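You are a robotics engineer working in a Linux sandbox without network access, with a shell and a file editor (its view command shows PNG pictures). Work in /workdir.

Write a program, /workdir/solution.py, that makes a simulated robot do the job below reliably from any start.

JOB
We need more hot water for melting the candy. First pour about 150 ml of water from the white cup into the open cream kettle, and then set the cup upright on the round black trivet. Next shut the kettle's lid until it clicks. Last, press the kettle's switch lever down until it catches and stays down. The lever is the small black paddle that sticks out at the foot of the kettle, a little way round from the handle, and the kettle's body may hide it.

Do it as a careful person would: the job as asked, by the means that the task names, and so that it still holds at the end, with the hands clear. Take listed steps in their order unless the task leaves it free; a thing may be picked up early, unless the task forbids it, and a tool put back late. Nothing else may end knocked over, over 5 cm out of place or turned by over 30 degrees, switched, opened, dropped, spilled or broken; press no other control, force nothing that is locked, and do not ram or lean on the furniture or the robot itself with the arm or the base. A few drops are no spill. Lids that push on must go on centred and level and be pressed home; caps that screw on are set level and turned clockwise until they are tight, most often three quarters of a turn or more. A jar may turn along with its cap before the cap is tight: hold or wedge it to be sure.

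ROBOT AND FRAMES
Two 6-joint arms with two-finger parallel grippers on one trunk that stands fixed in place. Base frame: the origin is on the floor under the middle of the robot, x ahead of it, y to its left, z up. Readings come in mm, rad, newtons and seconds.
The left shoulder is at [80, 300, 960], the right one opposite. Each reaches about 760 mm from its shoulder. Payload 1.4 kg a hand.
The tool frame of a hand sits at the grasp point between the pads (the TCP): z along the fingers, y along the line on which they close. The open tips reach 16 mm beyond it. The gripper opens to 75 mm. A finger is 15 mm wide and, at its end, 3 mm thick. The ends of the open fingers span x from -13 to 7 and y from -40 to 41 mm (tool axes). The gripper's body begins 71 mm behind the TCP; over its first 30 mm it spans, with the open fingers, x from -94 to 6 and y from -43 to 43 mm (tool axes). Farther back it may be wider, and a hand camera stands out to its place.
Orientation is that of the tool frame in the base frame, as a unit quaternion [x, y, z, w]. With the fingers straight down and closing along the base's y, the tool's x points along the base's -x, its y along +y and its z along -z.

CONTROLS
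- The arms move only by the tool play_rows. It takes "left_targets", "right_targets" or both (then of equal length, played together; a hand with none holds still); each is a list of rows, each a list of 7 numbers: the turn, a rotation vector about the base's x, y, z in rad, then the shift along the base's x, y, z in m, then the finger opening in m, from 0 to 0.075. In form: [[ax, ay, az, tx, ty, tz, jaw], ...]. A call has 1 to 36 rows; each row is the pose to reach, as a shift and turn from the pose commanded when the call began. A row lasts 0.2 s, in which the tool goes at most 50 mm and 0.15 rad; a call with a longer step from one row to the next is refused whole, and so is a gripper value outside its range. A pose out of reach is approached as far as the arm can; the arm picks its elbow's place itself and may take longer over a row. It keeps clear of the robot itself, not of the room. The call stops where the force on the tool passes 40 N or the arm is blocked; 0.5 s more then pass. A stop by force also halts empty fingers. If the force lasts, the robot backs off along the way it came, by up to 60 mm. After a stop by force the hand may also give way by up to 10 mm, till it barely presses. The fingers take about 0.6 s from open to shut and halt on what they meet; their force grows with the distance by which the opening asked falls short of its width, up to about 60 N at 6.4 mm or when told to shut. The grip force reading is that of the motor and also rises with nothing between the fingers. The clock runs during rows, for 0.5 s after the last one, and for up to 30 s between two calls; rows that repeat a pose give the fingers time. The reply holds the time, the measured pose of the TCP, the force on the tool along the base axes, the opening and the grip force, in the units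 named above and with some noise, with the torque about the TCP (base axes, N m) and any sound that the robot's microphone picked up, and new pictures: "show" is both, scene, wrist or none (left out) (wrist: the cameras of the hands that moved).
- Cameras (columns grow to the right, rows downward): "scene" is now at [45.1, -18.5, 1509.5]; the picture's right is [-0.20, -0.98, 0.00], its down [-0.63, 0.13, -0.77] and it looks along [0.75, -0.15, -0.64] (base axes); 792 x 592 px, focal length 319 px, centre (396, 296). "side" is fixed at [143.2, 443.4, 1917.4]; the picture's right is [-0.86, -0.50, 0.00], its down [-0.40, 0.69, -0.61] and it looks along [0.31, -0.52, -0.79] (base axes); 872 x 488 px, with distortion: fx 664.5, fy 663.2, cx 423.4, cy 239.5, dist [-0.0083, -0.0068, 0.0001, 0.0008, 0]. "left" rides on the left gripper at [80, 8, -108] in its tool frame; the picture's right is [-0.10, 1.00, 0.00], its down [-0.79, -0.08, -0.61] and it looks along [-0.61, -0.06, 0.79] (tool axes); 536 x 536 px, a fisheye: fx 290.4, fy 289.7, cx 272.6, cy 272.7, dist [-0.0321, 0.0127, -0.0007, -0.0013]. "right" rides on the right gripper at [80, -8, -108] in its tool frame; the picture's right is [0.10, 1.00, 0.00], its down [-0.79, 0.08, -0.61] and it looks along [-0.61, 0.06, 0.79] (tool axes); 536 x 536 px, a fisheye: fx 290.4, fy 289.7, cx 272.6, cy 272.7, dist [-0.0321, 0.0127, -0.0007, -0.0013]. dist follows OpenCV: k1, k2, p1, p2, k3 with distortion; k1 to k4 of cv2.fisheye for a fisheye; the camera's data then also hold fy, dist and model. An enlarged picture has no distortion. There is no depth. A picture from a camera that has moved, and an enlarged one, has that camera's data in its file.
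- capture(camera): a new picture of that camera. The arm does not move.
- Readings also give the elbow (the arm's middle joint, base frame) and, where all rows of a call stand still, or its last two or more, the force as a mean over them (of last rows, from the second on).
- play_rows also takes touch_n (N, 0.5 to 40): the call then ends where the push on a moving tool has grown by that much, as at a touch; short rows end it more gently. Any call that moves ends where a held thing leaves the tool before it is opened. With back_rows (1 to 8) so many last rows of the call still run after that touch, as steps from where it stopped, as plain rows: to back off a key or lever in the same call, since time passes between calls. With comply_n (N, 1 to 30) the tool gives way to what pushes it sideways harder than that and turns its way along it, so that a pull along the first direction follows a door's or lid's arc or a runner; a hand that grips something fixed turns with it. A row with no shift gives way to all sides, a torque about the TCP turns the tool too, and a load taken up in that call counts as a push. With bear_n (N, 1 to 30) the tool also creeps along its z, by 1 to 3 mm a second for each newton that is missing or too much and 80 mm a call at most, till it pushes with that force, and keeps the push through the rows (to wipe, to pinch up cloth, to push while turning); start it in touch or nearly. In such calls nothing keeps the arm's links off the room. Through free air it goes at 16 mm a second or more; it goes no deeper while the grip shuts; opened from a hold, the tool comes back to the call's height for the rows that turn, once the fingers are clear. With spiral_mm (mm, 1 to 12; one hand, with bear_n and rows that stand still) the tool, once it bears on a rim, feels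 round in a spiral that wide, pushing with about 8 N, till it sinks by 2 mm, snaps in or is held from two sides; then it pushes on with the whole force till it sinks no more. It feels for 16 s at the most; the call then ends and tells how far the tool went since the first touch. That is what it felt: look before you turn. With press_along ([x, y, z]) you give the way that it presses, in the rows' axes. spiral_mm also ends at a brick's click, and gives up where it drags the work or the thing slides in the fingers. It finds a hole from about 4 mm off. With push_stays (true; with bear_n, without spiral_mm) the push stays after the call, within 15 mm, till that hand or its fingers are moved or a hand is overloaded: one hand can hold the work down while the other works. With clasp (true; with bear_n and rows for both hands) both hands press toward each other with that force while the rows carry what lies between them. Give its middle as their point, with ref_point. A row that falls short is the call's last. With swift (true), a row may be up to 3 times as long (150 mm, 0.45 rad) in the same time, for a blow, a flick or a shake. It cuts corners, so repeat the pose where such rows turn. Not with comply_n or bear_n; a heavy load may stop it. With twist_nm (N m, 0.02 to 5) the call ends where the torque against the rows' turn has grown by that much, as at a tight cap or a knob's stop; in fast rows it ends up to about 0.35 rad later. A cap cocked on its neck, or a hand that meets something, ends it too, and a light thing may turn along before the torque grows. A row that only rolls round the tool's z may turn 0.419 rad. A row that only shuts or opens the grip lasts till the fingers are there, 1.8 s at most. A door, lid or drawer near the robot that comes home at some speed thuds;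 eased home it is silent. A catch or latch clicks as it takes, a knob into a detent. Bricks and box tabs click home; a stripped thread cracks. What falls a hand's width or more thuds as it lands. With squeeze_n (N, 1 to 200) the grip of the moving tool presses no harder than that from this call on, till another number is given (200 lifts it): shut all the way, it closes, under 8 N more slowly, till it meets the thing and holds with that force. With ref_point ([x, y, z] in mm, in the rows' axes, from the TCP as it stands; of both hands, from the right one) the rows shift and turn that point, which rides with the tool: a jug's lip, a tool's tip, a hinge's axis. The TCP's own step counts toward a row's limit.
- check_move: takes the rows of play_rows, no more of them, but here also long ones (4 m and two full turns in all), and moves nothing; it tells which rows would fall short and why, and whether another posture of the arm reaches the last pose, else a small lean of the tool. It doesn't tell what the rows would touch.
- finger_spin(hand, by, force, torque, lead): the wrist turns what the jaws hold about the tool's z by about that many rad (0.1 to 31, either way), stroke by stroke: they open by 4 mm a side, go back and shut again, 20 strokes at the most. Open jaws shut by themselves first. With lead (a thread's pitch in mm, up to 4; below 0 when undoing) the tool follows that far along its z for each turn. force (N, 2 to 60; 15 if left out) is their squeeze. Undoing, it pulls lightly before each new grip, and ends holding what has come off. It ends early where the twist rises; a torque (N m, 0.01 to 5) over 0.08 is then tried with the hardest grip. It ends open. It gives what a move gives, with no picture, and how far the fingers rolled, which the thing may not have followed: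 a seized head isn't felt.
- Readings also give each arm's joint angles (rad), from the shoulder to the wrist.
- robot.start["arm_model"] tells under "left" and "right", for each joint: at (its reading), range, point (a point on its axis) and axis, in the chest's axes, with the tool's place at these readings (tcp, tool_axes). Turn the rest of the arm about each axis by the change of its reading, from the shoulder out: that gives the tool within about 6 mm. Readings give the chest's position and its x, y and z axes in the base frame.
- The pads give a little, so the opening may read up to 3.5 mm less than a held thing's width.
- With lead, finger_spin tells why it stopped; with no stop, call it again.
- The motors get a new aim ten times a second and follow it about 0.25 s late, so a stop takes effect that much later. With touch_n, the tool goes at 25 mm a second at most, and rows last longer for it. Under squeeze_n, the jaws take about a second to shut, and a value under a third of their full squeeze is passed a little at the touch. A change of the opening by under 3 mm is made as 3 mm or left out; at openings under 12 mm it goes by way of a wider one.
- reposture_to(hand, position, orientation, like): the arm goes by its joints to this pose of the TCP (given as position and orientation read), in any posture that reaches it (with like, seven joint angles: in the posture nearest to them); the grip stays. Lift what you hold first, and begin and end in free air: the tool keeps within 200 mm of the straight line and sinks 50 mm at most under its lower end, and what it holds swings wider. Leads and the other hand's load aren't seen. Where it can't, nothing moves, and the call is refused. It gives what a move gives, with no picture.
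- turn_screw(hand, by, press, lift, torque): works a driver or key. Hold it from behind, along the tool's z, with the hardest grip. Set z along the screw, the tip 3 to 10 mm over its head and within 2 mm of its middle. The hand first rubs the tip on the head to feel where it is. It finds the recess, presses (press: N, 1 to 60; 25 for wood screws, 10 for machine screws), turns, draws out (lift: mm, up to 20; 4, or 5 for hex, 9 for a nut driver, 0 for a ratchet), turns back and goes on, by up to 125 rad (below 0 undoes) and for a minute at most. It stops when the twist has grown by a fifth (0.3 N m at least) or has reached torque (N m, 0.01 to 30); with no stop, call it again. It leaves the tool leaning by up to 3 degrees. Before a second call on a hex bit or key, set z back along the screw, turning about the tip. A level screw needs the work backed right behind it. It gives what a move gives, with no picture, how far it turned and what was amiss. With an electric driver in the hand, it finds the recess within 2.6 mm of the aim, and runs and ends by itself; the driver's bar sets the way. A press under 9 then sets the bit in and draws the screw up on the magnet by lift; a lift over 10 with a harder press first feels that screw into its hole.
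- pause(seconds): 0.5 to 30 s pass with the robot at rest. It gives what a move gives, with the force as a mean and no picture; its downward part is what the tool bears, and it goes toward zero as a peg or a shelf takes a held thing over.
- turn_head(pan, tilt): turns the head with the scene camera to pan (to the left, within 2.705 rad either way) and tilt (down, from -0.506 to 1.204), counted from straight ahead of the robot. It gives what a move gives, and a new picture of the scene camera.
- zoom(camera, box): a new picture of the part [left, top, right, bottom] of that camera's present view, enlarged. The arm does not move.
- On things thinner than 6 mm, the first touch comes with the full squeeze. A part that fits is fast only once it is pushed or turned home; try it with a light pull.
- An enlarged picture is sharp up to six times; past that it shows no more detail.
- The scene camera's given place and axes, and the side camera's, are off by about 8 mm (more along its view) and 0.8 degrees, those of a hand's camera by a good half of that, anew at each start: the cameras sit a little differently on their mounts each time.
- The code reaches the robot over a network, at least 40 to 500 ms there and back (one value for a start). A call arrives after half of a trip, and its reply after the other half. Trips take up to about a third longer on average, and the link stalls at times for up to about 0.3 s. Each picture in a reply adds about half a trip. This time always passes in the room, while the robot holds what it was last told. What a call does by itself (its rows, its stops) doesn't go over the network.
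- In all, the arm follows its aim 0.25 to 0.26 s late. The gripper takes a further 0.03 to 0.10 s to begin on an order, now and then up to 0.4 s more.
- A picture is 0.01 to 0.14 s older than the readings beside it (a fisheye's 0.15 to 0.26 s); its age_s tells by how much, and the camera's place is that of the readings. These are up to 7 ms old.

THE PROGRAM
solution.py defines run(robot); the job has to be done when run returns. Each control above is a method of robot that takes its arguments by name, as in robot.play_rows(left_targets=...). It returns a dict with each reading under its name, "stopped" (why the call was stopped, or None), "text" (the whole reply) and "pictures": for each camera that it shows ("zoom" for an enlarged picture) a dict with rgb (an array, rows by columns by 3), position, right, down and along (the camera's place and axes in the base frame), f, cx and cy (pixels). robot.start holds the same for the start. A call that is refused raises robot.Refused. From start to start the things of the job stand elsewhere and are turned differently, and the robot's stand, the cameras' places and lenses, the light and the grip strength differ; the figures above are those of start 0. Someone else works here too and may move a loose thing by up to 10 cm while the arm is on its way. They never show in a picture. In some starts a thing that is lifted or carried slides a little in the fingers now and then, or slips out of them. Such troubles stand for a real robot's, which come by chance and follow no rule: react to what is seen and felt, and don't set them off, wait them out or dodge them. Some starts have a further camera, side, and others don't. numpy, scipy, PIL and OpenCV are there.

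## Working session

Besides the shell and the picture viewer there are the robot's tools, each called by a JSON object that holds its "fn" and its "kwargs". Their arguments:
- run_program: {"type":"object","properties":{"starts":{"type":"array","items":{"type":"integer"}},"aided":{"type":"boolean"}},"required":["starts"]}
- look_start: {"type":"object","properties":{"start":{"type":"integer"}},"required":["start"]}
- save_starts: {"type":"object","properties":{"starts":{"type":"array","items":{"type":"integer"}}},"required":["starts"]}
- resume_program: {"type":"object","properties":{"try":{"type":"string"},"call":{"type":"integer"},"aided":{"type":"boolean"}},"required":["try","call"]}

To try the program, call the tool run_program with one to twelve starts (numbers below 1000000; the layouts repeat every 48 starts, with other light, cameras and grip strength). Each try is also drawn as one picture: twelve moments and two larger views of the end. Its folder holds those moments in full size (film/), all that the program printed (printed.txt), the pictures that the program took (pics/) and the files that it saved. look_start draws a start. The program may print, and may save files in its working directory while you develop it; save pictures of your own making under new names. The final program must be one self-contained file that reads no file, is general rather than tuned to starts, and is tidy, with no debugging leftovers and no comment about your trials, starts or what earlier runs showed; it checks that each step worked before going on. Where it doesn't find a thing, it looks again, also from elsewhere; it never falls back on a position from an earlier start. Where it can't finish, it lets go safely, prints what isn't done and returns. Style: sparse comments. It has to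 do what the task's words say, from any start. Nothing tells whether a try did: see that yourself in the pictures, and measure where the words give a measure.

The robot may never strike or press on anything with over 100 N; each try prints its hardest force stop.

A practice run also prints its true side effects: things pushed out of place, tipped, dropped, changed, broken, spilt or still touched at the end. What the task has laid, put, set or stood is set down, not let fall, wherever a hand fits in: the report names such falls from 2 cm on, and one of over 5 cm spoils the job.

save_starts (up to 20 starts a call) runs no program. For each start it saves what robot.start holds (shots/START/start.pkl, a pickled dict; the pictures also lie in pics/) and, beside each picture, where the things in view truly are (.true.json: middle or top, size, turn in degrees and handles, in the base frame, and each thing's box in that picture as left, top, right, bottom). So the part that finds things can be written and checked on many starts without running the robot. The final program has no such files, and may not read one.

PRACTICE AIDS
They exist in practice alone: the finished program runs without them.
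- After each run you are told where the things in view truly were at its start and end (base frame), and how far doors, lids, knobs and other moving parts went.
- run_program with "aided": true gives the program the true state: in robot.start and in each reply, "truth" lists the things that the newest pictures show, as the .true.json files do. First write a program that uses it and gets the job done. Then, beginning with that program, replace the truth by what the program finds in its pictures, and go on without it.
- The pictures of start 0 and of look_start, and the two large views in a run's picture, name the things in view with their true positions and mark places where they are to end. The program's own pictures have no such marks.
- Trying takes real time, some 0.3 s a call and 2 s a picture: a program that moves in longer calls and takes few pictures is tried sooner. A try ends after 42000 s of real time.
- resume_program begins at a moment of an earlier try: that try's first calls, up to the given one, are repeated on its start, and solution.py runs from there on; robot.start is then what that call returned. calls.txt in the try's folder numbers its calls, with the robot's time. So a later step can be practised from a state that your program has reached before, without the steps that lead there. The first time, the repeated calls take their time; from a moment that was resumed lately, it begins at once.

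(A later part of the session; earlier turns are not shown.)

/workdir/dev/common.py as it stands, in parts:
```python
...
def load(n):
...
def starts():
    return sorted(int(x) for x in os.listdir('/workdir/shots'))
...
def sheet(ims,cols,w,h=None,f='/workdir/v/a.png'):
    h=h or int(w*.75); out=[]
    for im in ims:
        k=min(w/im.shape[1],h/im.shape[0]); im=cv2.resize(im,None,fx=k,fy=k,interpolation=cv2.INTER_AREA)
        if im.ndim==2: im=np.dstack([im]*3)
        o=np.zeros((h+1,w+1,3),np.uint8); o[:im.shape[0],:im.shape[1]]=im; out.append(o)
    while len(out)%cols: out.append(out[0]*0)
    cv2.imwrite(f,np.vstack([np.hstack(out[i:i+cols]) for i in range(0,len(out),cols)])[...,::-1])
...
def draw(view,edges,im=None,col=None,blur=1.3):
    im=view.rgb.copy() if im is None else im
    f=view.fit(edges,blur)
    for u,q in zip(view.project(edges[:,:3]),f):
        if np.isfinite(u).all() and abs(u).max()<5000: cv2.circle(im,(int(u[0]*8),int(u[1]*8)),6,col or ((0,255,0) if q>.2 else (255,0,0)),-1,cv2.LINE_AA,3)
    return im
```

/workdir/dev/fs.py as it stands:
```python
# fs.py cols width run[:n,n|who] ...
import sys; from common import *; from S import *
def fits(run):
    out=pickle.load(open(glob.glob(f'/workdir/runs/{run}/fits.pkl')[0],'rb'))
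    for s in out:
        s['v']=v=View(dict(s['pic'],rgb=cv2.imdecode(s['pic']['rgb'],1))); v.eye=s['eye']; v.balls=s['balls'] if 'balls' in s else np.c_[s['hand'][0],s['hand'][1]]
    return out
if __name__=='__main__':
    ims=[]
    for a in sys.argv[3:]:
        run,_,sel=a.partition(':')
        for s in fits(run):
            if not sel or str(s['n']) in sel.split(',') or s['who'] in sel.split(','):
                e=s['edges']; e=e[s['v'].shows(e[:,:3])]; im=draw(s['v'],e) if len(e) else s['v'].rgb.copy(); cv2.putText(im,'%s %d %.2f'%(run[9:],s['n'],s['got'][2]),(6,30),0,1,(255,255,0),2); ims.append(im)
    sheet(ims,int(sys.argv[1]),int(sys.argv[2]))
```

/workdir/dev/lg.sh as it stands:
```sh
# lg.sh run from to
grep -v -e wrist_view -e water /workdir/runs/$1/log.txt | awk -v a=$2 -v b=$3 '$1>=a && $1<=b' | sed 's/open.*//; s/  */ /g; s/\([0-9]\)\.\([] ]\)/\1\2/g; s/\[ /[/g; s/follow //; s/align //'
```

{"fn": "run_program", "kwargs": {"starts": [10,21,23,26,28,31,32,33,34,35]}}

```text
start 10: the program ran to its end; ended at 358 s after 114 calls; force stops 0; side effects: none; picture: runs/035_start10/film.png
truly, at the start (base frame, mm): white cup middle [423.0, 59.0, 958.0], turned 104.0 degrees; kettle middle [600.0, 230.0, 1024.0], turned 110.0 degrees; trivet middle [464.0, -171.0, 919.0], turned 17.0 degrees; kettle lid middle [592.0, 250.0, 1182.0], turned to 82.0 degrees (shut 0.0, open 82.0); kettle switch middle [683.0, 285.0, 948.0], turned to 0.0 degrees (shut 0.0, open 14.0); oven temperature dial middle [365.0, 503.0, 816.0], turned to -0.0 degrees (shut 0.0, open 260.0); hob four zone key middle [472.0, 543.0, 916.0], slid to -0.0 (shut 0.0, open 2.0); kettle base middle [611.0, 200.0, 921.0], turned -71.0 degrees; hob three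 zone key middle [472.0, 583.0, 916.0], slid to -0.0 (shut 0.0, open 2.0); hob two zone key middle [472.0, 623.0, 916.0], slid to -0.0 (shut 0.0, open 2.0); hob one zone key middle [472.0, 663.0, 916.0], slid to -0.0 (shut 0.0, open 2.0); kitchen unit cupboard door middle [427.0, 95.0, 515.0], turned to 0.0 degrees (shut 0.0, open 94.0)
truly, at the end (base frame, mm): white cup middle [471.0, -171.0, 976.0], turned 61.0 degrees; kettle middle [600.0, 230.0, 1024.0], turned 110.0 degrees; trivet middle [464.0, -171.0, 919.0], turned 17.0 degrees; kettle lid middle [609.0, 203.0, 1125.0], turned to -0.0 degrees (shut 0.0, open 82.0); kettle switch middle [682.0, 284.0, 939.0], turned to 14.0 degrees (shut 0.0, open 14.0); hob four zone key middle [472.0, 543.0, 916.0], slid to -0.0 (shut 0.0, open 2.0); oven temperature dial middle [365.0, 503.0, 816.0], turned to -0.0 degrees (shut 0.0, open 260.0); hob three zone key middle [472.0, 583.0, 916.0], slid to -0.0 (shut 0.0, open 2.0); hob two zone key middle [472.0, 623.0, 916.0], slid to -0.0 (shut 0.0, open 2.0); hob one zone key middle [472.0, 663.0, 916.0], slid to -0.0 (shut 0.0, open 2.0); hob plus key middle [472.0, 723.0, 916.0], slid to -0.0 (shut 0.0, open 2.0)
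truly, parts that move: kettle lid turns from 0 (shut) to 82 (open) degrees: 82 at the start, -0 to 82 on the way, -0 at the end; kettle switch turns from 0 (shut) to 14 (open) degrees: 0 at the start, 0 to 14 on the way, 14 at the end; oven temperature dial turns from 0 (shut) to 260 (open) degrees: -0 at the start, -0 to -0 on the way, -0 at the end; hob four zone key slides from 0 (shut) to 2 (open) mm: -0 at the start, -0 to -0 on the way, -0 at the end; hob three zone key slides from 0 (shut) to 2 (open) mm: -0 at the start, -0 to -0 on the way, -0 at the end; hob two zone key slides from 0 (shut) to 2 (open) mm: -0 at the start, -0 to -0 on the way, -0 at the end; hob one zone key slides from 0 (shut) to 2 (open) mm: -0 at the start, -0 to -0 on the way, -0 at the end; kitchen unit cupboard door turns from 0 (shut) to 94 (open) degrees: 0 at the start, 0 to 0 on the way, 0 at the end
Poured about 149 ml.
Done.
l30 189ml o8.8 o7.5/200ml o7.0/51ml low:see_held_cup=0.62 r35 43ml o8.8 l:click18N l:click10N lit t357

start 21: the program ran to its end; ended at 287 s after 85 calls; force stops 0; side effects: none; picture: runs/035_start21/film.png
truly, at the start (base frame, mm): white cup middle [450.0, -156.0, 958.0], turned -162.0 degrees; kettle middle [550.0, 80.0, 1024.0], turned 110.0 degrees; trivet middle [469.0, -333.0, 919.0], turned -175.0 degrees; kettle lid middle [542.0, 100.0, 1182.0], turned to 82.0 degrees (shut 0.0, open 82.0); kettle switch middle [633.0, 135.0, 948.0], turned to 0.0 degrees (shut 0.0, open 14.0); hob four zone key middle [422.0, 393.0, 916.0], slid to -0.0 (shut 0.0, open 2.0); hob three zone key middle [422.0, 433.0, 916.0], slid to -0.0 (shut 0.0, open 2.0); oven temperature dial middle [315.0, 353.0, 816.0], turned to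 0.0 degrees (shut 0.0, open 260.0); hob two zone key middle [422.0, 473.0, 916.0], slid to -0.0 (shut 0.0, open 2.0); hob one zone key middle [422.0, 513.0, 916.0], slid to -0.0 (shut 0.0, open 2.0); hob plus key middle [422.0, 573.0, 916.0], slid to -0.0 (shut 0.0, open 2.0); hob minus key middle [422.0, 613.0, 916.0], slid to -0.0 (shut 0.0, open 2.0); kettle base middle [561.0, 50.0, 921.0], turned -71.0 degrees; hob power key middle [422.0, 653.0, 916.0], slid to -0.0 (shut 0.0, open 2.0)
truly, at the end (base frame, mm): white cup middle [480.0, -335.0, 976.0], turned 170.0 degrees; kettle middle [550.0, 80.0, 1024.0], turned 110.0 degrees; trivet middle [469.0, -333.0, 919.0], turned -175.0 degrees; kettle lid middle [559.0, 53.0, 1125.0], turned to -0.0 degrees (shut 0.0, open 82.0); kettle switch middle [632.0, 134.0, 939.0], turned to 14.0 degrees (shut 0.0, open 14.0); hob two zone key middle [422.0, 473.0, 916.0], slid to -0.0 (shut 0.0, open 2.0); hob three zone key middle [422.0, 433.0, 916.0], slid to -0.0 (shut 0.0, open 2.0); hob one zone key middle [422.0, 513.0, 916.0], slid to -0.0 (shut 0.0, open 2.0); hob four zone key middle [422.0, 393.0, 916.0], slid to -0.0 (shut 0.0, open 2.0); hob plus key middle [422.0, 573.0, 916.0], slid to -0.0 (shut 0.0, open 2.0); hob minus key middle [422.0, 613.0, 916.0], slid to -0.0 (shut 0.0, open 2.0); oven temperature dial middle [315.0, 353.0, 816.0], turned to 0.0 degrees (shut 0.0, open 260.0); hob power key middle [422.0, 653.0, 916.0], slid to -0.0 (shut 0.0, open 2.0)
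truly, parts that move: kettle lid turns from 0 (shut) to 82 (open) degrees: 82 at the start, -0 to 82 on the way, -0 at the end; kettle switch turns from 0 (shut) to 14 (open) degrees: 0 at the start, 0 to 14 on the way, 14 at the end; hob four zone key slides from 0 (shut) to 2 (open) mm: -0 at the start, -0 to -0 on the way, -0 at the end; hob three zone key slides from 0 (shut) to 2 (open) mm: -0 at the start, -0 to -0 on the way, -0 at the end; oven temperature dial turns from 0 (shut) to 260 (open) degrees: 0 at the start, 0 to 0 on the way, 0 at the end; hob two zone key slides from 0 (shut) to 2 (open) mm: -0 at the start, -0 to -0 on the way, -0 at the end; hob one zone key slides from 0 (shut) to 2 (open) mm: -0 at the start, -0 to -0 on the way, -0 at the end; hob plus key slides from 0 (shut) to 2 (open) mm: -0 at the start, -0 to -0 on the way, -0 at the end
Poured about 157 ml.
Done.
r35 192ml o8.9 o8.9/198ml o8.9/42ml err13@35 l:click21N l:click6N lit t286

start 23: the program ran to its end; ended at 268 s after 90 calls; force stops 0; side effects: none; picture: runs/035_start23/film.png
truly, at the start (base frame, mm): white cup middle [430.0, -185.0, 958.0], turned 53.0 degrees; kettle middle [600.0, 130.0, 1024.0], turned 110.0 degrees; trivet middle [626.0, -220.0, 919.0], turned 14.0 degrees; kettle lid middle [592.0, 150.0, 1182.0], turned to 81.8 degrees (shut 0.0, open 82.0); kettle switch middle [682.0, 185.0, 948.0], turned to 0.0 degrees (shut 0.0, open 14.0); oven temperature dial middle [365.0, 403.0, 816.0], turned to -0.0 degrees (shut 0.0, open 260.0); hob four zone key middle [472.0, 443.0, 916.0], slid to -0.0 (shut 0.0, open 2.0); hob three zone key middle [472.0, 483.0, 916.0], slid to -0.0 (shut 0.0, open 2.0); hob two zone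 key middle [472.0, 523.0, 916.0], slid to -0.0 (shut 0.0, open 2.0); hob one zone key middle [472.0, 563.0, 916.0], slid to -0.0 (shut 0.0, open 2.0); kettle base middle [611.0, 100.0, 921.0], turned -71.0 degrees; hob plus key middle [472.0, 623.0, 916.0], slid to -0.0 (shut 0.0, open 2.0); hob minus key middle [472.0, 663.0, 916.0], slid to -0.0 (shut 0.0, open 2.0)
truly, at the end (base frame, mm): white cup middle [629.0, -222.0, 976.0], turned 26.0 degrees; kettle middle [600.0, 130.0, 1024.0], turned 110.0 degrees; trivet middle [626.0, -220.0, 919.0], turned 14.0 degrees; kettle lid middle [609.0, 103.0, 1125.0], turned to -0.0 degrees (shut 0.0, open 82.0); kettle switch middle [682.0, 184.0, 939.0], turned to 14.0 degrees (shut 0.0, open 14.0); hob three zone key middle [472.0, 483.0, 916.0], slid to -0.0 (shut 0.0, open 2.0); hob four zone key middle [472.0, 443.0, 916.0], slid to -0.0 (shut 0.0, open 2.0); hob two zone key middle [472.0, 523.0, 916.0], slid to -0.0 (shut 0.0, open 2.0); hob one zone key middle [472.0, 563.0, 916.0], slid to -0.0 (shut 0.0, open 2.0); oven temperature dial middle [365.0, 403.0, 816.0], turned to -0.0 degrees (shut 0.0, open 260.0); hob plus key middle [472.0, 623.0, 916.0], slid to -0.0 (shut 0.0, open 2.0)
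truly, parts that move: kettle lid turns from 0 (shut) to 82 (open) degrees: 81.8 at the start, -0 to 81.8 on the way, -0 at the end; kettle switch turns from 0 (shut) to 14 (open) degrees: 0 at the start, 0 to 14 on the way, 14 at the end; oven temperature dial turns from 0 (shut) to 260 (open) degrees: -0 at the start, -0 to -0 on the way, -0 at the end; hob four zone key slides from 0 (shut) to 2 (open) mm: -0 at the start, -0 to -0 on the way, -0 at the end; hob three zone key slides from 0 (shut) to 2 (open) mm: -0 at the start, -0 to -0 on the way, -0 at the end; hob two zone key slides from 0 (shut) to 2 (open) mm: -0 at the start, -0 to -0 on the way, -0 at the end; hob one zone key slides from 0 (shut) to 2 (open) mm: -0 at the start, -0 to -0 on the way, -0 at the end; hob plus key slides from 0 (shut) to 2 (open) mm: -0 at the start, -0 to -0 on the way, -0 at the end
Poured about 147 ml.
Done.
r35 190ml o7.2 o7.2/197ml o6.7/49ml l:click18N l:click10N lit t268

start 26: the program ran to its end; ended at 280 s after 84 calls; force stops 0; side effects: none; picture: runs/035_start26/film.png
truly, at the start (base frame, mm): white cup middle [479.0, -89.0, 958.0], turned -94.0 degrees; kettle middle [550.0, 130.0, 1024.0], turned 110.0 degrees; trivet middle [429.0, -276.0, 919.0], turned -159.0 degrees; kettle lid middle [542.0, 150.0, 1182.0], turned to 82.0 degrees (shut 0.0, open 82.0); kettle switch middle [633.0, 185.0, 948.0], turned to 0.0 degrees (shut 0.0, open 14.0); hob four zone key middle [422.0, 443.0, 916.0], slid to -0.0 (shut 0.0, open 2.0); oven temperature dial middle [315.0, 403.0, 816.0], turned to 0.0 degrees (shut 0.0, open 260.0); hob three zone key middle [422.0, 483.0, 916.0], slid to -0.0 (shut 0.0, open 2.0); hob two zone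 key middle [422.0, 523.0, 916.0], slid to -0.0 (shut 0.0, open 2.0); hob one zone key middle [422.0, 563.0, 916.0], slid to -0.0 (shut 0.0, open 2.0); kettle base middle [561.0, 100.0, 921.0], turned -71.0 degrees; hob plus key middle [422.0, 623.0, 916.0], slid to -0.0 (shut 0.0, open 2.0); hob minus key middle [422.0, 663.0, 916.0], slid to -0.0 (shut 0.0, open 2.0); hob power key middle [422.0, 703.0, 916.0], slid to -0.0 (shut 0.0, open 2.0)
truly, at the end (base frame, mm): white cup middle [434.0, -280.0, 976.0], turned -132.0 degrees; kettle middle [550.0, 130.0, 1024.0], turned 110.0 degrees; trivet middle [429.0, -276.0, 919.0], turned -159.0 degrees; kettle lid middle [559.0, 103.0, 1125.0], turned to -0.0 degrees (shut 0.0, open 82.0); kettle switch middle [632.0, 184.0, 939.0], turned to 14.0 degrees (shut 0.0, open 14.0); hob three zone key middle [422.0, 483.0, 916.0], slid to -0.0 (shut 0.0, open 2.0); hob four zone key middle [422.0, 443.0, 916.0], slid to -0.0 (shut 0.0, open 2.0); hob two zone key middle [422.0, 523.0, 916.0], slid to -0.0 (shut 0.0, open 2.0); hob one zone key middle [422.0, 563.0, 916.0], slid to -0.0 (shut 0.0, open 2.0); oven temperature dial middle [315.0, 403.0, 816.0], turned to 0.0 degrees (shut 0.0, open 260.0); hob plus key middle [422.0, 623.0, 916.0], slid to -0.0 (shut 0.0, open 2.0); oven mode dial middle [315.0, 743.0, 816.0], turned to -0.0 degrees (shut 0.0, open 270.0)
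truly, parts that move: kettle lid turns from 0 (shut) to 82 (open) degrees: 82 at the start, -0 to 82 on the way, -0 at the end; kettle switch turns from 0 (shut) to 14 (open) degrees: 0 at the start, 0 to 14 on the way, 14 at the end; hob four zone key slides from 0 (shut) to 2 (open) mm: -0 at the start, -0 to -0 on the way, -0 at the end; oven temperature dial turns from 0 (shut) to 260 (open) degrees: 0 at the start, 0 to 0 on the way, 0 at the end; hob three zone key slides from 0 (shut) to 2 (open) mm: -0 at the start, -0 to -0 on the way, -0 at the end; hob two zone key slides from 0 (shut) to 2 (open) mm: -0 at the start, -0 to -0 on the way, -0 at the end; hob one zone key slides from 0 (shut) to 2 (open) mm: -0 at the start, -0 to -0 on the way, -0 at the end; hob plus key slides from 0 (shut) to 2 (open) mm: -0 at the start, -0 to -0 on the way, -0 at the end
Poured about 146 ml.
Done.
r35 193ml o7.4 o6.4/200ml o6.4/54ml l:click15N l:click10N lit t279

start 28: the program ran to its end; ended at 271 s after 85 calls; force stops 0; side effects: none; picture: runs/035_start28/film.png
truly, at the start (base frame, mm): white cup middle [383.0, -187.0, 958.0], turned 113.0 degrees; kettle middle [550.0, 80.0, 1024.0], turned 110.0 degrees; trivet middle [589.0, -284.0, 919.0], turned -100.0 degrees; kettle lid middle [542.0, 100.0, 1182.0], turned to 82.0 degrees (shut 0.0, open 82.0); kettle switch middle [633.0, 135.0, 948.0], turned to 0.0 degrees (shut 0.0, open 14.0); hob four zone key middle [422.0, 393.0, 916.0], slid to -0.0 (shut 0.0, open 2.0); hob three zone key middle [422.0, 433.0, 916.0], slid to -0.0 (shut 0.0, open 2.0); oven temperature dial middle [315.0, 353.0, 816.0], turned to -0.0 degrees (shut 0.0, open 260.0); hob two zone key middle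 [422.0, 473.0, 916.0], slid to -0.0 (shut 0.0, open 2.0); hob one zone key middle [422.0, 513.0, 916.0], slid to -0.0 (shut 0.0, open 2.0); hob plus key middle [422.0, 573.0, 916.0], slid to -0.0 (shut 0.0, open 2.0); hob minus key middle [422.0, 613.0, 916.0], slid to -0.0 (shut 0.0, open 2.0); kettle base middle [561.0, 50.0, 921.0], turned -71.0 degrees; hob power key middle [422.0, 653.0, 916.0], slid to -0.0 (shut 0.0, open 2.0)
truly, at the end (base frame, mm): white cup middle [594.0, -284.0, 976.0], turned 82.0 degrees; kettle middle [550.0, 80.0, 1024.0], turned 110.0 degrees; trivet middle [589.0, -284.0, 919.0], turned -100.0 degrees; kettle lid middle [559.0, 53.0, 1125.0], turned to -0.0 degrees (shut 0.0, open 82.0); kettle switch middle [632.0, 134.0, 939.0], turned to 14.0 degrees (shut 0.0, open 14.0); hob two zone key middle [422.0, 473.0, 916.0], slid to -0.0 (shut 0.0, open 2.0); hob one zone key middle [422.0, 513.0, 916.0], slid to -0.0 (shut 0.0, open 2.0); hob three zone key middle [422.0, 433.0, 916.0], slid to -0.0 (shut 0.0, open 2.0); hob four zone key middle [422.0, 393.0, 916.0], slid to -0.0 (shut 0.0, open 2.0); hob plus key middle [422.0, 573.0, 916.0], slid to -0.0 (shut 0.0, open 2.0); hob minus key middle [422.0, 613.0, 916.0], slid to -0.0 (shut 0.0, open 2.0); oven temperature dial middle [315.0, 353.0, 816.0], turned to -0.0 degrees (shut 0.0, open 260.0); hob power key middle [422.0, 653.0, 916.0], slid to -0.0 (shut 0.0, open 2.0)
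truly, parts that move: kettle lid turns from 0 (shut) to 82 (open) degrees: 82 at the start, -0 to 82 on the way, -0 at the end; kettle switch turns from 0 (shut) to 14 (open) degrees: 0 at the start, 0 to 14 on the way, 14 at the end; hob four zone key slides from 0 (shut) to 2 (open) mm: -0 at the start, -0 to -0 on the way, -0 at the end; hob three zone key slides from 0 (shut) to 2 (open) mm: -0 at the start, -0 to -0 on the way, -0 at the end; oven temperature dial turns from 0 (shut) to 260 (open) degrees: -0 at the start, -0 to -0 on the way, -0 at the end; hob two zone key slides from 0 (shut) to 2 (open) mm: -0 at the start, -0 to -0 on the way, -0 at the end; hob one zone key slides from 0 (shut) to 2 (open) mm: -0 at the start, -0 to -0 on the way, -0 at the end; hob plus key slides from 0 (shut) to 2 (open) mm: -0 at the start, -0 to -0 on the way, -0 at the end
Poured about 148 ml.
Done.
r35 194ml o8.7 o8.7/201ml err13@23 o6.8/53ml l:click18N l:click10N lit t271

start 31: the program ran to its end; ended at 269 s after 90 calls; force stops 0; side effects: none; picture: runs/035_start31/film.png
truly, at the start (base frame, mm): white cup middle [429.0, 27.0, 958.0], turned 175.0 degrees; kettle middle [600.0, 130.0, 1024.0], turned 110.0 degrees; trivet middle [450.0, -282.0, 919.0], turned -176.0 degrees; kettle lid middle [592.0, 150.0, 1182.0], turned to 82.0 degrees (shut 0.0, open 82.0); kettle switch middle [683.0, 185.0, 948.0], turned to 0.0 degrees (shut 0.0, open 14.0); oven temperature dial middle [365.0, 403.0, 816.0], turned to -0.0 degrees (shut 0.0, open 260.0); hob four zone key middle [472.0, 443.0, 916.0], slid to -0.0 (shut 0.0, open 2.0); hob three zone key middle [472.0, 483.0, 916.0], slid to -0.0 (shut 0.0, open 2.0); hob two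 zone key middle [472.0, 523.0, 916.0], slid to -0.0 (shut 0.0, open 2.0); hob one zone key middle [472.0, 563.0, 916.0], slid to -0.0 (shut 0.0, open 2.0); hob plus key middle [472.0, 623.0, 916.0], slid to -0.0 (shut 0.0, open 2.0); kettle base middle [611.0, 100.0, 921.0], turned -71.0 degrees; hob minus key middle [472.0, 663.0, 916.0], slid to -0.0 (shut 0.0, open 2.0); hob power key middle [472.0, 703.0, 916.0], slid to -0.0 (shut 0.0, open 2.0)
truly, at the end (base frame, mm): white cup middle [464.0, -284.0, 976.0], turned 122.0 degrees; kettle middle [600.0, 130.0, 1024.0], turned 110.0 degrees; trivet middle [450.0, -282.0, 919.0], turned -176.0 degrees; kettle lid middle [609.0, 103.0, 1125.0], turned to -0.0 degrees (shut 0.0, open 82.0); kettle switch middle [682.0, 184.0, 939.0], turned to 14.0 degrees (shut 0.0, open 14.0); hob three zone key middle [472.0, 483.0, 916.0], slid to -0.0 (shut 0.0, open 2.0); hob four zone key middle [472.0, 443.0, 916.0], slid to -0.0 (shut 0.0, open 2.0); hob two zone key middle [472.0, 523.0, 916.0], slid to -0.0 (shut 0.0, open 2.0); hob one zone key middle [472.0, 563.0, 916.0], slid to -0.0 (shut 0.0, open 2.0); oven temperature dial middle [365.0, 403.0, 816.0], turned to -0.0 degrees (shut 0.0, open 260.0)
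truly, parts that move: kettle lid turns from 0 (shut) to 82 (open) degrees: 82 at the start, -0 to 82 on the way, -0 at the end; kettle switch turns from 0 (shut) to 14 (open) degrees: 0 at the start, 0 to 14 on the way, 14 at the end; oven temperature dial turns from 0 (shut) to 260 (open) degrees: -0 at the start, -0 to -0 on the way, -0 at the end; hob four zone key slides from 0 (shut) to 2 (open) mm: -0 at the start, -0 to -0 on the way, -0 at the end; hob three zone key slides from 0 (shut) to 2 (open) mm: -0 at the start, -0 to -0 on the way, -0 at the end; hob two zone key slides from 0 (shut) to 2 (open) mm: -0 at the start, -0 to -0 on the way, -0 at the end; hob one zone key slides from 0 (shut) to 2 (open) mm: -0 at the start, -0 to -0 on the way, -0 at the end; hob plus key slides from 0 (shut) to 2 (open) mm: -0 at the start, -0 to -0 on the way, -0 at the end
Poured about 147 ml.
Done.
r35 189ml o8.5 o8.5/197ml o8.2/50ml err20@40 err14@41 l:click15N l:click6N lit t268

start 32: the program ran to its end; ended at 206 s after 42 calls; force stops 0; side effects: none; picture: runs/035_start32/film.png
truly, at the start (base frame, mm): white cup middle [584.0, -101.0, 958.0], turned -19.0 degrees; kettle middle [600.0, 130.0, 1024.0], turned 110.0 degrees; trivet middle [584.0, -307.0, 919.0], turned -67.0 degrees; kettle lid middle [592.0, 150.0, 1182.0], turned to 82.0 degrees (shut 0.0, open 82.0); kettle switch middle [683.0, 185.0, 948.0], turned to 0.0 degrees (shut 0.0, open 14.0); oven temperature dial middle [365.0, 403.0, 816.0], turned to -0.0 degrees (shut 0.0, open 260.0); hob four zone key middle [472.0, 443.0, 916.0], slid to -0.0 (shut 0.0, open 2.0); hob three zone key middle [472.0, 483.0, 916.0], slid to -0.0 (shut 0.0, open 2.0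); hob two zone key middle [472.0, 523.0, 916.0], slid to -0.0 (shut 0.0, open 2.0); hob one zone key middle [472.0, 563.0, 916.0], slid to -0.0 (shut 0.0, open 2.0); kettle base middle [611.0, 100.0, 921.0], turned -71.0 degrees; hob plus key middle [472.0, 623.0, 916.0], slid to -0.0 (shut 0.0, open 2.0)
truly, at the end (base frame, mm): white cup middle [584.0, -101.0, 958.0], turned -19.0 degrees; kettle middle [600.0, 130.0, 1024.0], turned 110.0 degrees; trivet middle [584.0, -307.0, 919.0], turned -67.0 degrees; kettle lid middle [592.0, 150.0, 1182.0], turned to 82.0 degrees (shut 0.0, open 82.0); kettle switch middle [683.0, 185.0, 948.0], turned to 0.0 degrees (shut 0.0, open 14.0); hob three zone key middle [472.0, 483.0, 916.0], slid to -0.0 (shut 0.0, open 2.0); hob four zone key middle [472.0, 443.0, 916.0], slid to -0.0 (shut 0.0, open 2.0); hob two zone key middle [472.0, 523.0, 916.0], slid to -0.0 (shut 0.0, open 2.0); hob one zone key middle [472.0, 563.0, 916.0], slid to -0.0 (shut 0.0, open 2.0); oven temperature dial middle [365.0, 403.0, 816.0], turned to -0.0 degrees (shut 0.0, open 260.0); hob plus key middle [472.0, 623.0, 916.0], slid to -0.0 (shut 0.0, open 2.0); hob minus key middle [472.0, 663.0, 916.0], slid to -0.0 (shut 0.0, open 2.0); hob power key middle [472.0, 703.0, 916.0], slid to -0.0 (shut 0.0, open 2.0); oven mode dial middle [365.0, 743.0, 816.0], turned to -0.0 degrees (shut 0.0, open 270.0)
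truly, parts that move: kettle lid turns from 0 (shut) to 82 (open) degrees: 82 at the start, 82 to 82 on the way, 82 at the end; kettle switch turns from 0 (shut) to 14 (open) degrees: 0 at the start, 0 to 0 on the way, 0 at the end; oven temperature dial turns from 0 (shut) to 260 (open) degrees: -0 at the start, -0 to -0 on the way, -0 at the end; hob four zone key slides from 0 (shut) to 2 (open) mm: -0 at the start, -0 to -0 on the way, -0 at the end; hob three zone key slides from 0 (shut) to 2 (open) mm: -0 at the start, -0 to -0 on the way, -0 at the end; hob two zone key slides from 0 (shut) to 2 (open) mm: -0 at the start, -0 to -0 on the way, -0 at the end; hob one zone key slides from 0 (shut) to 2 (open) mm: -0 at the start, -0 to -0 on the way, -0 at the end; hob plus key slides from 0 (shut) to 2 (open) mm: -0 at the start, -0 to -0 on the way, -0 at the end
Setback: the cup is not where it was seen
Setback: the cup is not where it was seen
Setback: the cup is not where it was seen
Setback: the cup is not where it was seen
Setback: the cup is not where it was seen
Not done: pouring the water, standing the cup on the trivet, shutting the lid, switching the kettle on.
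r30 194ml low:pick_cup=0.53 r30 194ml low:pick_cup=0.57 r30 194ml low:pick_cup=0.53 r30 194ml low:pick_cup=0.50 r30 194ml low:pick_cup=0.49 t205

start 33: the program ran to its end; ended at 292 s after 92 calls; force stops 0; side effects: none; picture: runs/035_start33/film.png
truly, at the start (base frame, mm): white cup middle [457.0, -79.0, 958.0], turned -124.0 degrees; kettle middle [550.0, 180.0, 1024.0], turned 110.0 degrees; trivet middle [438.0, -284.0, 921.0], turned -96.0 degrees; kettle lid middle [542.0, 200.0, 1182.0], turned to 82.0 degrees (shut 0.0, open 82.0); kettle switch middle [633.0, 235.0, 948.0], turned to 0.0 degrees (shut 0.0, open 14.0); hob four zone key middle [422.0, 493.0, 916.0], slid to -0.0 (shut 0.0, open 2.0); hob three zone key middle [422.0, 533.0, 916.0], slid to -0.0 (shut 0.0, open 2.0); oven temperature dial middle [315.0, 453.0, 816.0], turned to 0.0 degrees (shut 0.0, open 260.0); hob two zone key middle [422.0, 573.0, 916.0], slid to -0.0 (shut 0.0, open 2.0); hob plus key middle [422.0, 673.0, 916.0], slid to -0.0 (shut 0.0, open 2.0); hob minus key middle [422.0, 713.0, 916.0], slid to -0.0 (shut 0.0, open 2.0); hob power key middle [422.0, 753.0, 916.0], slid to -0.0 (shut 0.0, open 2.0); oven mode dial middle [315.0, 793.0, 816.0], turned to 0.0 degrees (shut 0.0, open 270.0)
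truly, at the end (base frame, mm): white cup middle [448.0, -283.0, 977.0], turned -158.0 degrees; kettle middle [550.0, 180.0, 1024.0], turned 110.0 degrees; trivet middle [438.0, -284.0, 921.0], turned -96.0 degrees; kettle lid middle [559.0, 153.0, 1125.0], turned to -0.0 degrees (shut 0.0, open 82.0); kettle switch middle [632.0, 234.0, 939.0], turned to 14.0 degrees (shut 0.0, open 14.0); hob four zone key middle [422.0, 493.0, 916.0], slid to -0.0 (shut 0.0, open 2.0); hob three zone key middle [422.0, 533.0, 916.0], slid to -0.0 (shut 0.0, open 2.0); hob two zone key middle [422.0, 573.0, 916.0], slid to -0.0 (shut 0.0, open 2.0); hob one zone key middle [422.0, 613.0, 916.0], slid to -0.0 (shut 0.0, open 2.0); oven temperature dial middle [315.0, 453.0, 816.0], turned to 0.0 degrees (shut 0.0, open 260.0); hob plus key middle [422.0, 673.0, 916.0], slid to -0.0 (shut 0.0, open 2.0); oven mode dial middle [315.0, 793.0, 816.0], turned to 0.0 degrees (shut 0.0, open 270.0)
truly, parts that move: kettle lid turns from 0 (shut) to 82 (open) degrees: 82 at the start, -0 to 82 on the way, -0 at the end; kettle switch turns from 0 (shut) to 14 (open) degrees: 0 at the start, 0 to 14 on the way, 14 at the end; hob four zone key slides from 0 (shut) to 2 (open) mm: -0 at the start, -0 to -0 on the way, -0 at the end; hob three zone key slides from 0 (shut) to 2 (open) mm: -0 at the start, -0 to -0 on the way, -0 at the end; oven temperature dial turns from 0 (shut) to 260 (open) degrees: 0 at the start, 0 to 0 on the way, 0 at the end; hob two zone key slides from 0 (shut) to 2 (open) mm: -0 at the start, -0 to -0 on the way, -0 at the end; hob plus key slides from 0 (shut) to 2 (open) mm: -0 at the start, -0 to -0 on the way, -0 at the end; hob minus key slides from 0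 (shut) to 2 (open) mm: -0 at the start, -0 to -0 on the way, -0 at the end
Poured about 143 ml.
Done.
r30 193ml o8.2 o8.2/201ml o6.5/203ml o6.5/60ml l:click18N l:click10N lit t292

start 34: the program ran to its end; ended at 295 s after 87 calls; force stops 0; side effects: none; picture: runs/035_start34/film.png
truly, at the start (base frame, mm): white cup middle [375.0, -120.0, 958.0], turned -84.0 degrees; kettle middle [550.0, 80.0, 1024.0], turned 110.0 degrees; trivet middle [578.0, -325.0, 919.0], turned -160.0 degrees; kettle lid middle [542.0, 100.0, 1182.0], turned to 82.0 degrees (shut 0.0, open 82.0); kettle switch middle [633.0, 135.0, 948.0], turned to 0.0 degrees (shut 0.0, open 14.0); hob four zone key middle [422.0, 393.0, 916.0], slid to -0.0 (shut 0.0, open 2.0); hob three zone key middle [422.0, 433.0, 916.0], slid to -0.0 (shut 0.0, open 2.0); oven temperature dial middle [315.0, 353.0, 816.0], turned to -0.0 degrees (shut 0.0, open 260.0); hob two zone key middle [422.0, 473.0, 916.0], slid to -0.0 (shut 0.0, open 2.0); hob one zone key middle [422.0, 513.0, 916.0], slid to -0.0 (shut 0.0, open 2.0); hob plus key middle [422.0, 573.0, 916.0], slid to -0.0 (shut 0.0, open 2.0); hob minus key middle [422.0, 613.0, 916.0], slid to -0.0 (shut 0.0, open 2.0); kettle base middle [561.0, 50.0, 921.0], turned -71.0 degrees; hob power key middle [422.0, 653.0, 916.0], slid to -0.0 (shut 0.0, open 2.0); oven mode dial middle [315.0, 693.0, 816.0], turned to 0.0 degrees (shut 0.0, open 270.0)
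truly, at the end (base frame, mm): white cup middle [585.0, -327.0, 976.0], turned -131.0 degrees; kettle middle [550.0, 80.0, 1024.0], turned 109.0 degrees; trivet middle [578.0, -325.0, 919.0], turned -160.0 degrees; kettle lid middle [559.0, 53.0, 1125.0], turned to -0.0 degrees (shut 0.0, open 82.0); kettle switch middle [632.0, 134.0, 939.0], turned to 14.0 degrees (shut 0.0, open 14.0); hob two zone key middle [422.0, 473.0, 916.0], slid to -0.0 (shut 0.0, open 2.0); hob one zone key middle [422.0, 513.0, 916.0], slid to -0.0 (shut 0.0, open 2.0); hob three zone key middle [422.0, 433.0, 916.0], slid to -0.0 (shut 0.0, open 2.0); hob four zone key middle [422.0, 393.0, 916.0], slid to -0.0 (shut 0.0, open 2.0); hob plus key middle [422.0, 573.0, 916.0], slid to -0.0 (shut 0.0, open 2.0); oven temperature dial middle [315.0, 353.0, 816.0], turned to -0.0 degrees (shut 0.0, open 260.0)
truly, parts that move: kettle lid turns from 0 (shut) to 82 (open) degrees: 82 at the start, -0 to 82 on the way, -0 at the end; kettle switch turns from 0 (shut) to 14 (open) degrees: 0 at the start, 0 to 14 on the way, 14 at the end; hob four zone key slides from 0 (shut) to 2 (open) mm: -0 at the start, -0 to -0 on the way, -0 at the end; hob three zone key slides from 0 (shut) to 2 (open) mm: -0 at the start, -0 to -0 on the way, -0 at the end; oven temperature dial turns from 0 (shut) to 260 (open) degrees: -0 at the start, -0 to -0 on the way, -0 at the end; hob two zone key slides from 0 (shut) to 2 (open) mm: -0 at the start, -0 to -0 on the way, -0 at the end; hob one zone key slides from 0 (shut) to 2 (open) mm: -0 at the start, -0 to -0 on the way, -0 at the end; hob plus key slides from 0 (shut) to 2 (open) mm: -0 at the start, -0 to -0 on the way, -0 at the end
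Poured about 151 ml.
Done.
r35 189ml o7.4 o7.4/200ml o7.4/49ml l:click21N l:click10N lit t294

start 35: the program ran to its end; ended at 262 s after 87 calls; force stops 0; side effects: none; picture: runs/035_start35/film.png
truly, at the start (base frame, mm): white cup middle [422.0, -34.0, 958.0], turned -176.0 degrees; kettle middle [550.0, 180.0, 1024.0], turned 110.0 degrees; trivet middle [426.0, -239.0, 919.0], turned -127.0 degrees; kettle lid middle [542.0, 200.0, 1182.0], turned to 82.0 degrees (shut 0.0, open 82.0); kettle switch middle [633.0, 235.0, 948.0], turned to 0.0 degrees (shut 0.0, open 14.0); hob four zone key middle [422.0, 493.0, 916.0], slid to -0.0 (shut 0.0, open 2.0); oven temperature dial middle [315.0, 453.0, 816.0], turned to -0.0 degrees (shut 0.0, open 260.0); hob three zone key middle [422.0, 533.0, 916.0], slid to -0.0 (shut 0.0, open 2.0); kettle base middle [561.0, 150.0, 921.0], turned -71.0 degrees; hob two zone key middle [422.0, 573.0, 916.0], slid to -0.0 (shut 0.0, open 2.0); hob one zone key middle [422.0, 613.0, 916.0], slid to -0.0 (shut 0.0, open 2.0); hob plus key middle [422.0, 673.0, 916.0], slid to -0.0 (shut 0.0, open 2.0); hob minus key middle [422.0, 713.0, 916.0], slid to -0.0 (shut 0.0, open 2.0)
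truly, at the end (base frame, mm): white cup middle [434.0, -239.0, 976.0], turned 145.0 degrees; kettle middle [550.0, 180.0, 1024.0], turned 110.0 degrees; trivet middle [426.0, -239.0, 919.0], turned -127.0 degrees; kettle lid middle [559.0, 153.0, 1125.0], turned to -0.0 degrees (shut 0.0, open 82.0); kettle switch middle [632.0, 234.0, 939.0], turned to 14.0 degrees (shut 0.0, open 14.0); hob four zone key middle [422.0, 493.0, 916.0], slid to -0.0 (shut 0.0, open 2.0); hob three zone key middle [422.0, 533.0, 916.0], slid to -0.0 (shut 0.0, open 2.0); hob two zone key middle [422.0, 573.0, 916.0], slid to -0.0 (shut 0.0, open 2.0); hob one zone key middle [422.0, 613.0, 916.0], slid to -0.0 (shut 0.0, open 2.0); oven temperature dial middle [315.0, 453.0, 816.0], turned to -0.0 degrees (shut 0.0, open 260.0); hob plus key middle [422.0, 673.0, 916.0], slid to -0.0 (shut 0.0, open 2.0); hob power key middle [422.0, 753.0, 916.0], slid to -0.0 (shut 0.0, open 2.0)
truly, parts that move: kettle lid turns from 0 (shut) to 82 (open) degrees: 82 at the start, -0 to 82 on the way, -0 at the end; kettle switch turns from 0 (shut) to 14 (open) degrees: 0 at the start, 0 to 14 on the way, 14 at the end; hob four zone key slides from 0 (shut) to 2 (open) mm: -0 at the start, -0 to -0 on the way, -0 at the end; oven temperature dial turns from 0 (shut) to 260 (open) degrees: -0 at the start, -0 to -0 on the way, -0 at the end; hob three zone key slides from 0 (shut) to 2 (open) mm: -0 at the start, -0 to -0 on the way, -0 at the end; hob two zone key slides from 0 (shut) to 2 (open) mm: -0 at the start, -0 to -0 on the way, -0 at the end; hob one zone key slides from 0 (shut) to 2 (open) mm: -0 at the start, -0 to -0 on the way, -0 at the end; hob plus key slides from 0 (shut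) to 2 (open) mm: -0 at the start, -0 to -0 on the way, -0 at the end
Poured about 140 ml.
Done.
r30 194ml o8.6 o8.6/202ml err13@23 o7.7/62ml l:click18N l:click10N lit t262
```

```bash
cd /workdir/dev; sh lg.sh 035_start32 4 14; echo; sh lg.sh 035_start31 36 43; python3 fs.py 3 420 035_start32:10,11,13 && echo ok; grep -n "0.62" ../runs/035_start10/log.txt | cut -c1-120
```

```text
 4 right travel [253 -480 1071] err [-1 -0 -2] F [0 0 0] [-1 1 -3] o 74.9
 6 find_kettle 0.88 [612 110 898] d [12 2 -12] tilt 0.0>0.0 yaw 109 
 8 find_trivet 0.90 [582 -300 911] d [-2 -0 1] tilt 0.0>0.0 yaw 0 
 10 find_cup 0.98 [580 -93 1006] d [-0 -1 1] tilt 0.0>0.0 yaw -0 
 10 pour plan left 35.0 29 [151 -92 16 33 -59 -11 2 -10 5 -11 103 81 60 54]
 10 pour plan left 30.0 27 [154 -87 3 36 -49 -5 2 -12 1 -12 105 82 54 50]
 10 pour plan right 35.0 58 [183 -78 -8 28 -37 -47 -5 -25 13 -12 99 82 51 34]
 10 pour plan right 30.0 44 [177 -75 -10 17 -42 -27 3 -20 9 -10 100 81 48 34]
 10 pour plan right 25.0 35 [172 -76 0 28 -38 -37 6 -17 4 -11 106 81 52 32]
 11 right travel [594 -127 1083] err [-1 1 -2] F [0 0 0] [-5 -2 -3] o 50.2
 12 right pick_cup [596 -128 1052] err [-0 1 -6] F [0 0 0] [5 2 2] o 50.2
 13 pick_cup 0.53 [589 -97 1003] d [9 -4 -3] tilt 0.0>3.8 yaw -70 
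 14 right travel [252 -480 1074] err [-2 0 1] F [0 0 0] [2 -1 2] o 50.2

 36 right set_cup_down [457 -320 1024] err [7 0 10] F [0 0 -3] [-0 -0 1] o 8.2
 37 right set_cup_down [457 -321 1023] err [7 -0 5] F [0 0 0] [0 -1 0] o 8.2
 38 !! None right hand out of reach, approached as far as the arm can: row 1 (row 1: the arm can't take that pose from this posture; short by 0.0 mm and 0.052 rad)
 40 right rise [450 -320 1061] err [-8 1 -18] F [0 0 0] [-2 -0 -5] o 40.2
 41 right travel [248 -478 1059] err [-5 2 -14] F [0 0 0] [-0 2 -2] o 40.2
 42 find_cup 0.87 [448 -284 1019] d [14 -2 0] tilt 0.0>0.0 yaw -0 
 43 find_trivet 0.91 [435 -282 906] d [-0 0 0] tilt 0.0>0.0 yaw 0 
ok
41: 33 align see_held_cup 0.62 [ 412.   50. 1019.] d [-10.  -4.  -8.] tilt 0.1>11.4 yaw -134 open [7.0, 74.9]
```

View /workdir/v/a.png

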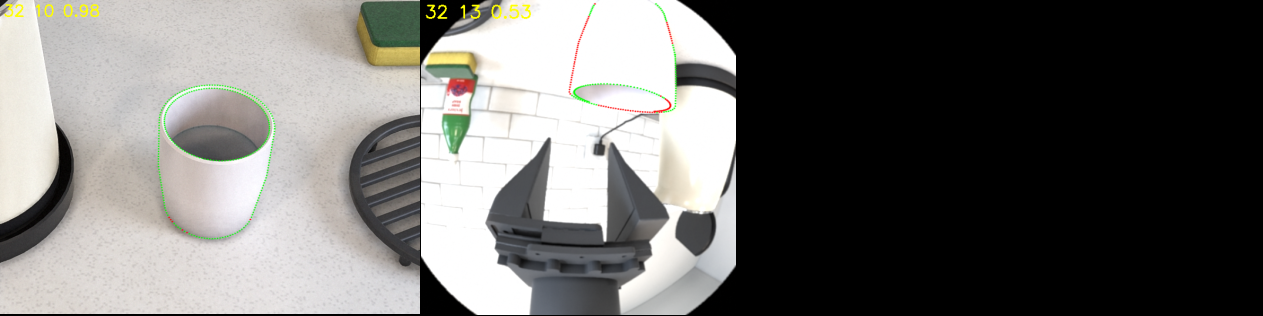

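```bash
cd /workdir/dev; cat > t6.py <<'E'
from fs import *
F=[s for s in fits('035_start32') if s['who']=='pick_cup']; s=F[0]; v=s['v']
for x in F: print(x['n'],x['got'][0],x['got'][1][:,2]*57.3,'%.2f'%x['got'][2])
m=v.rgb.min(-1); print((m>=250).mean(), np.percentile(v.rgb[20:100,300:380].reshape(-1,3),[1,25,50],axis=0))
st=np.uint8(np.clip((v.rgb.astype(float)-205)*5,0,255))
sheet([v.rgb[:268,180:480],st[:268,180:480],draw(v,s['edges'],st.copy())[:268,180:480]],3,450,402)
out=[]
for n in starts():
    s,_=load(n); out.append('%d:'%n+'/'.join('%.0f'%(100*(s['pictures'][c]['rgb'].min(-1)>=248).mean()) for c in ('scene','left','right')))
print(*out)
E
python3 t6.py
```

```text
13 [ 588.7  -97.1 1002.6] [ 3.1 -2.1 57.2] 0.53
20 [ 588.2  -96.2 1002.6] [ 2.8 -2.  57.2] 0.57
27 [ 588.3  -97.4 1002.7] [ 3.  -2.2 57.2] 0.53
34 [ 588.3  -96.6 1002.6] [ 2.9 -2.  57.2] 0.50
41 [ 588.4  -96.8 1002.5] [ 3.  -2.  57.2] 0.49
0.5049530797505012 [[254. 254. 254.]
 [255. 255. 255.]
 [255. 255. 255.]]
0:1/0/0 1:3/0/0 2:0/0/0 3:0/2/0 4:0/0/2 5:0/0/0 6:0/0/0 7:0/0/0 8:0/0/0 9:0/0/0 10:0/0/0 11:0/0/0 12:0/0/0 13:0/0/1 14:0/0/0 15:0/0/5 16:0/0/0 17:0/3/0 18:3/0/0 19:0/0/0 20:7/1/1 21:0/0/0 22:2/0/0 23:0/0/0 24:0/3/5 25:0/0/0 26:0/0/0 27:0/0/2 28:1/0/0 29:0/0/3 30:0/0/0 31:0/0/3 32:1/6/19 33:0/0/0 34:0/0/1 35:0/1/0
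```

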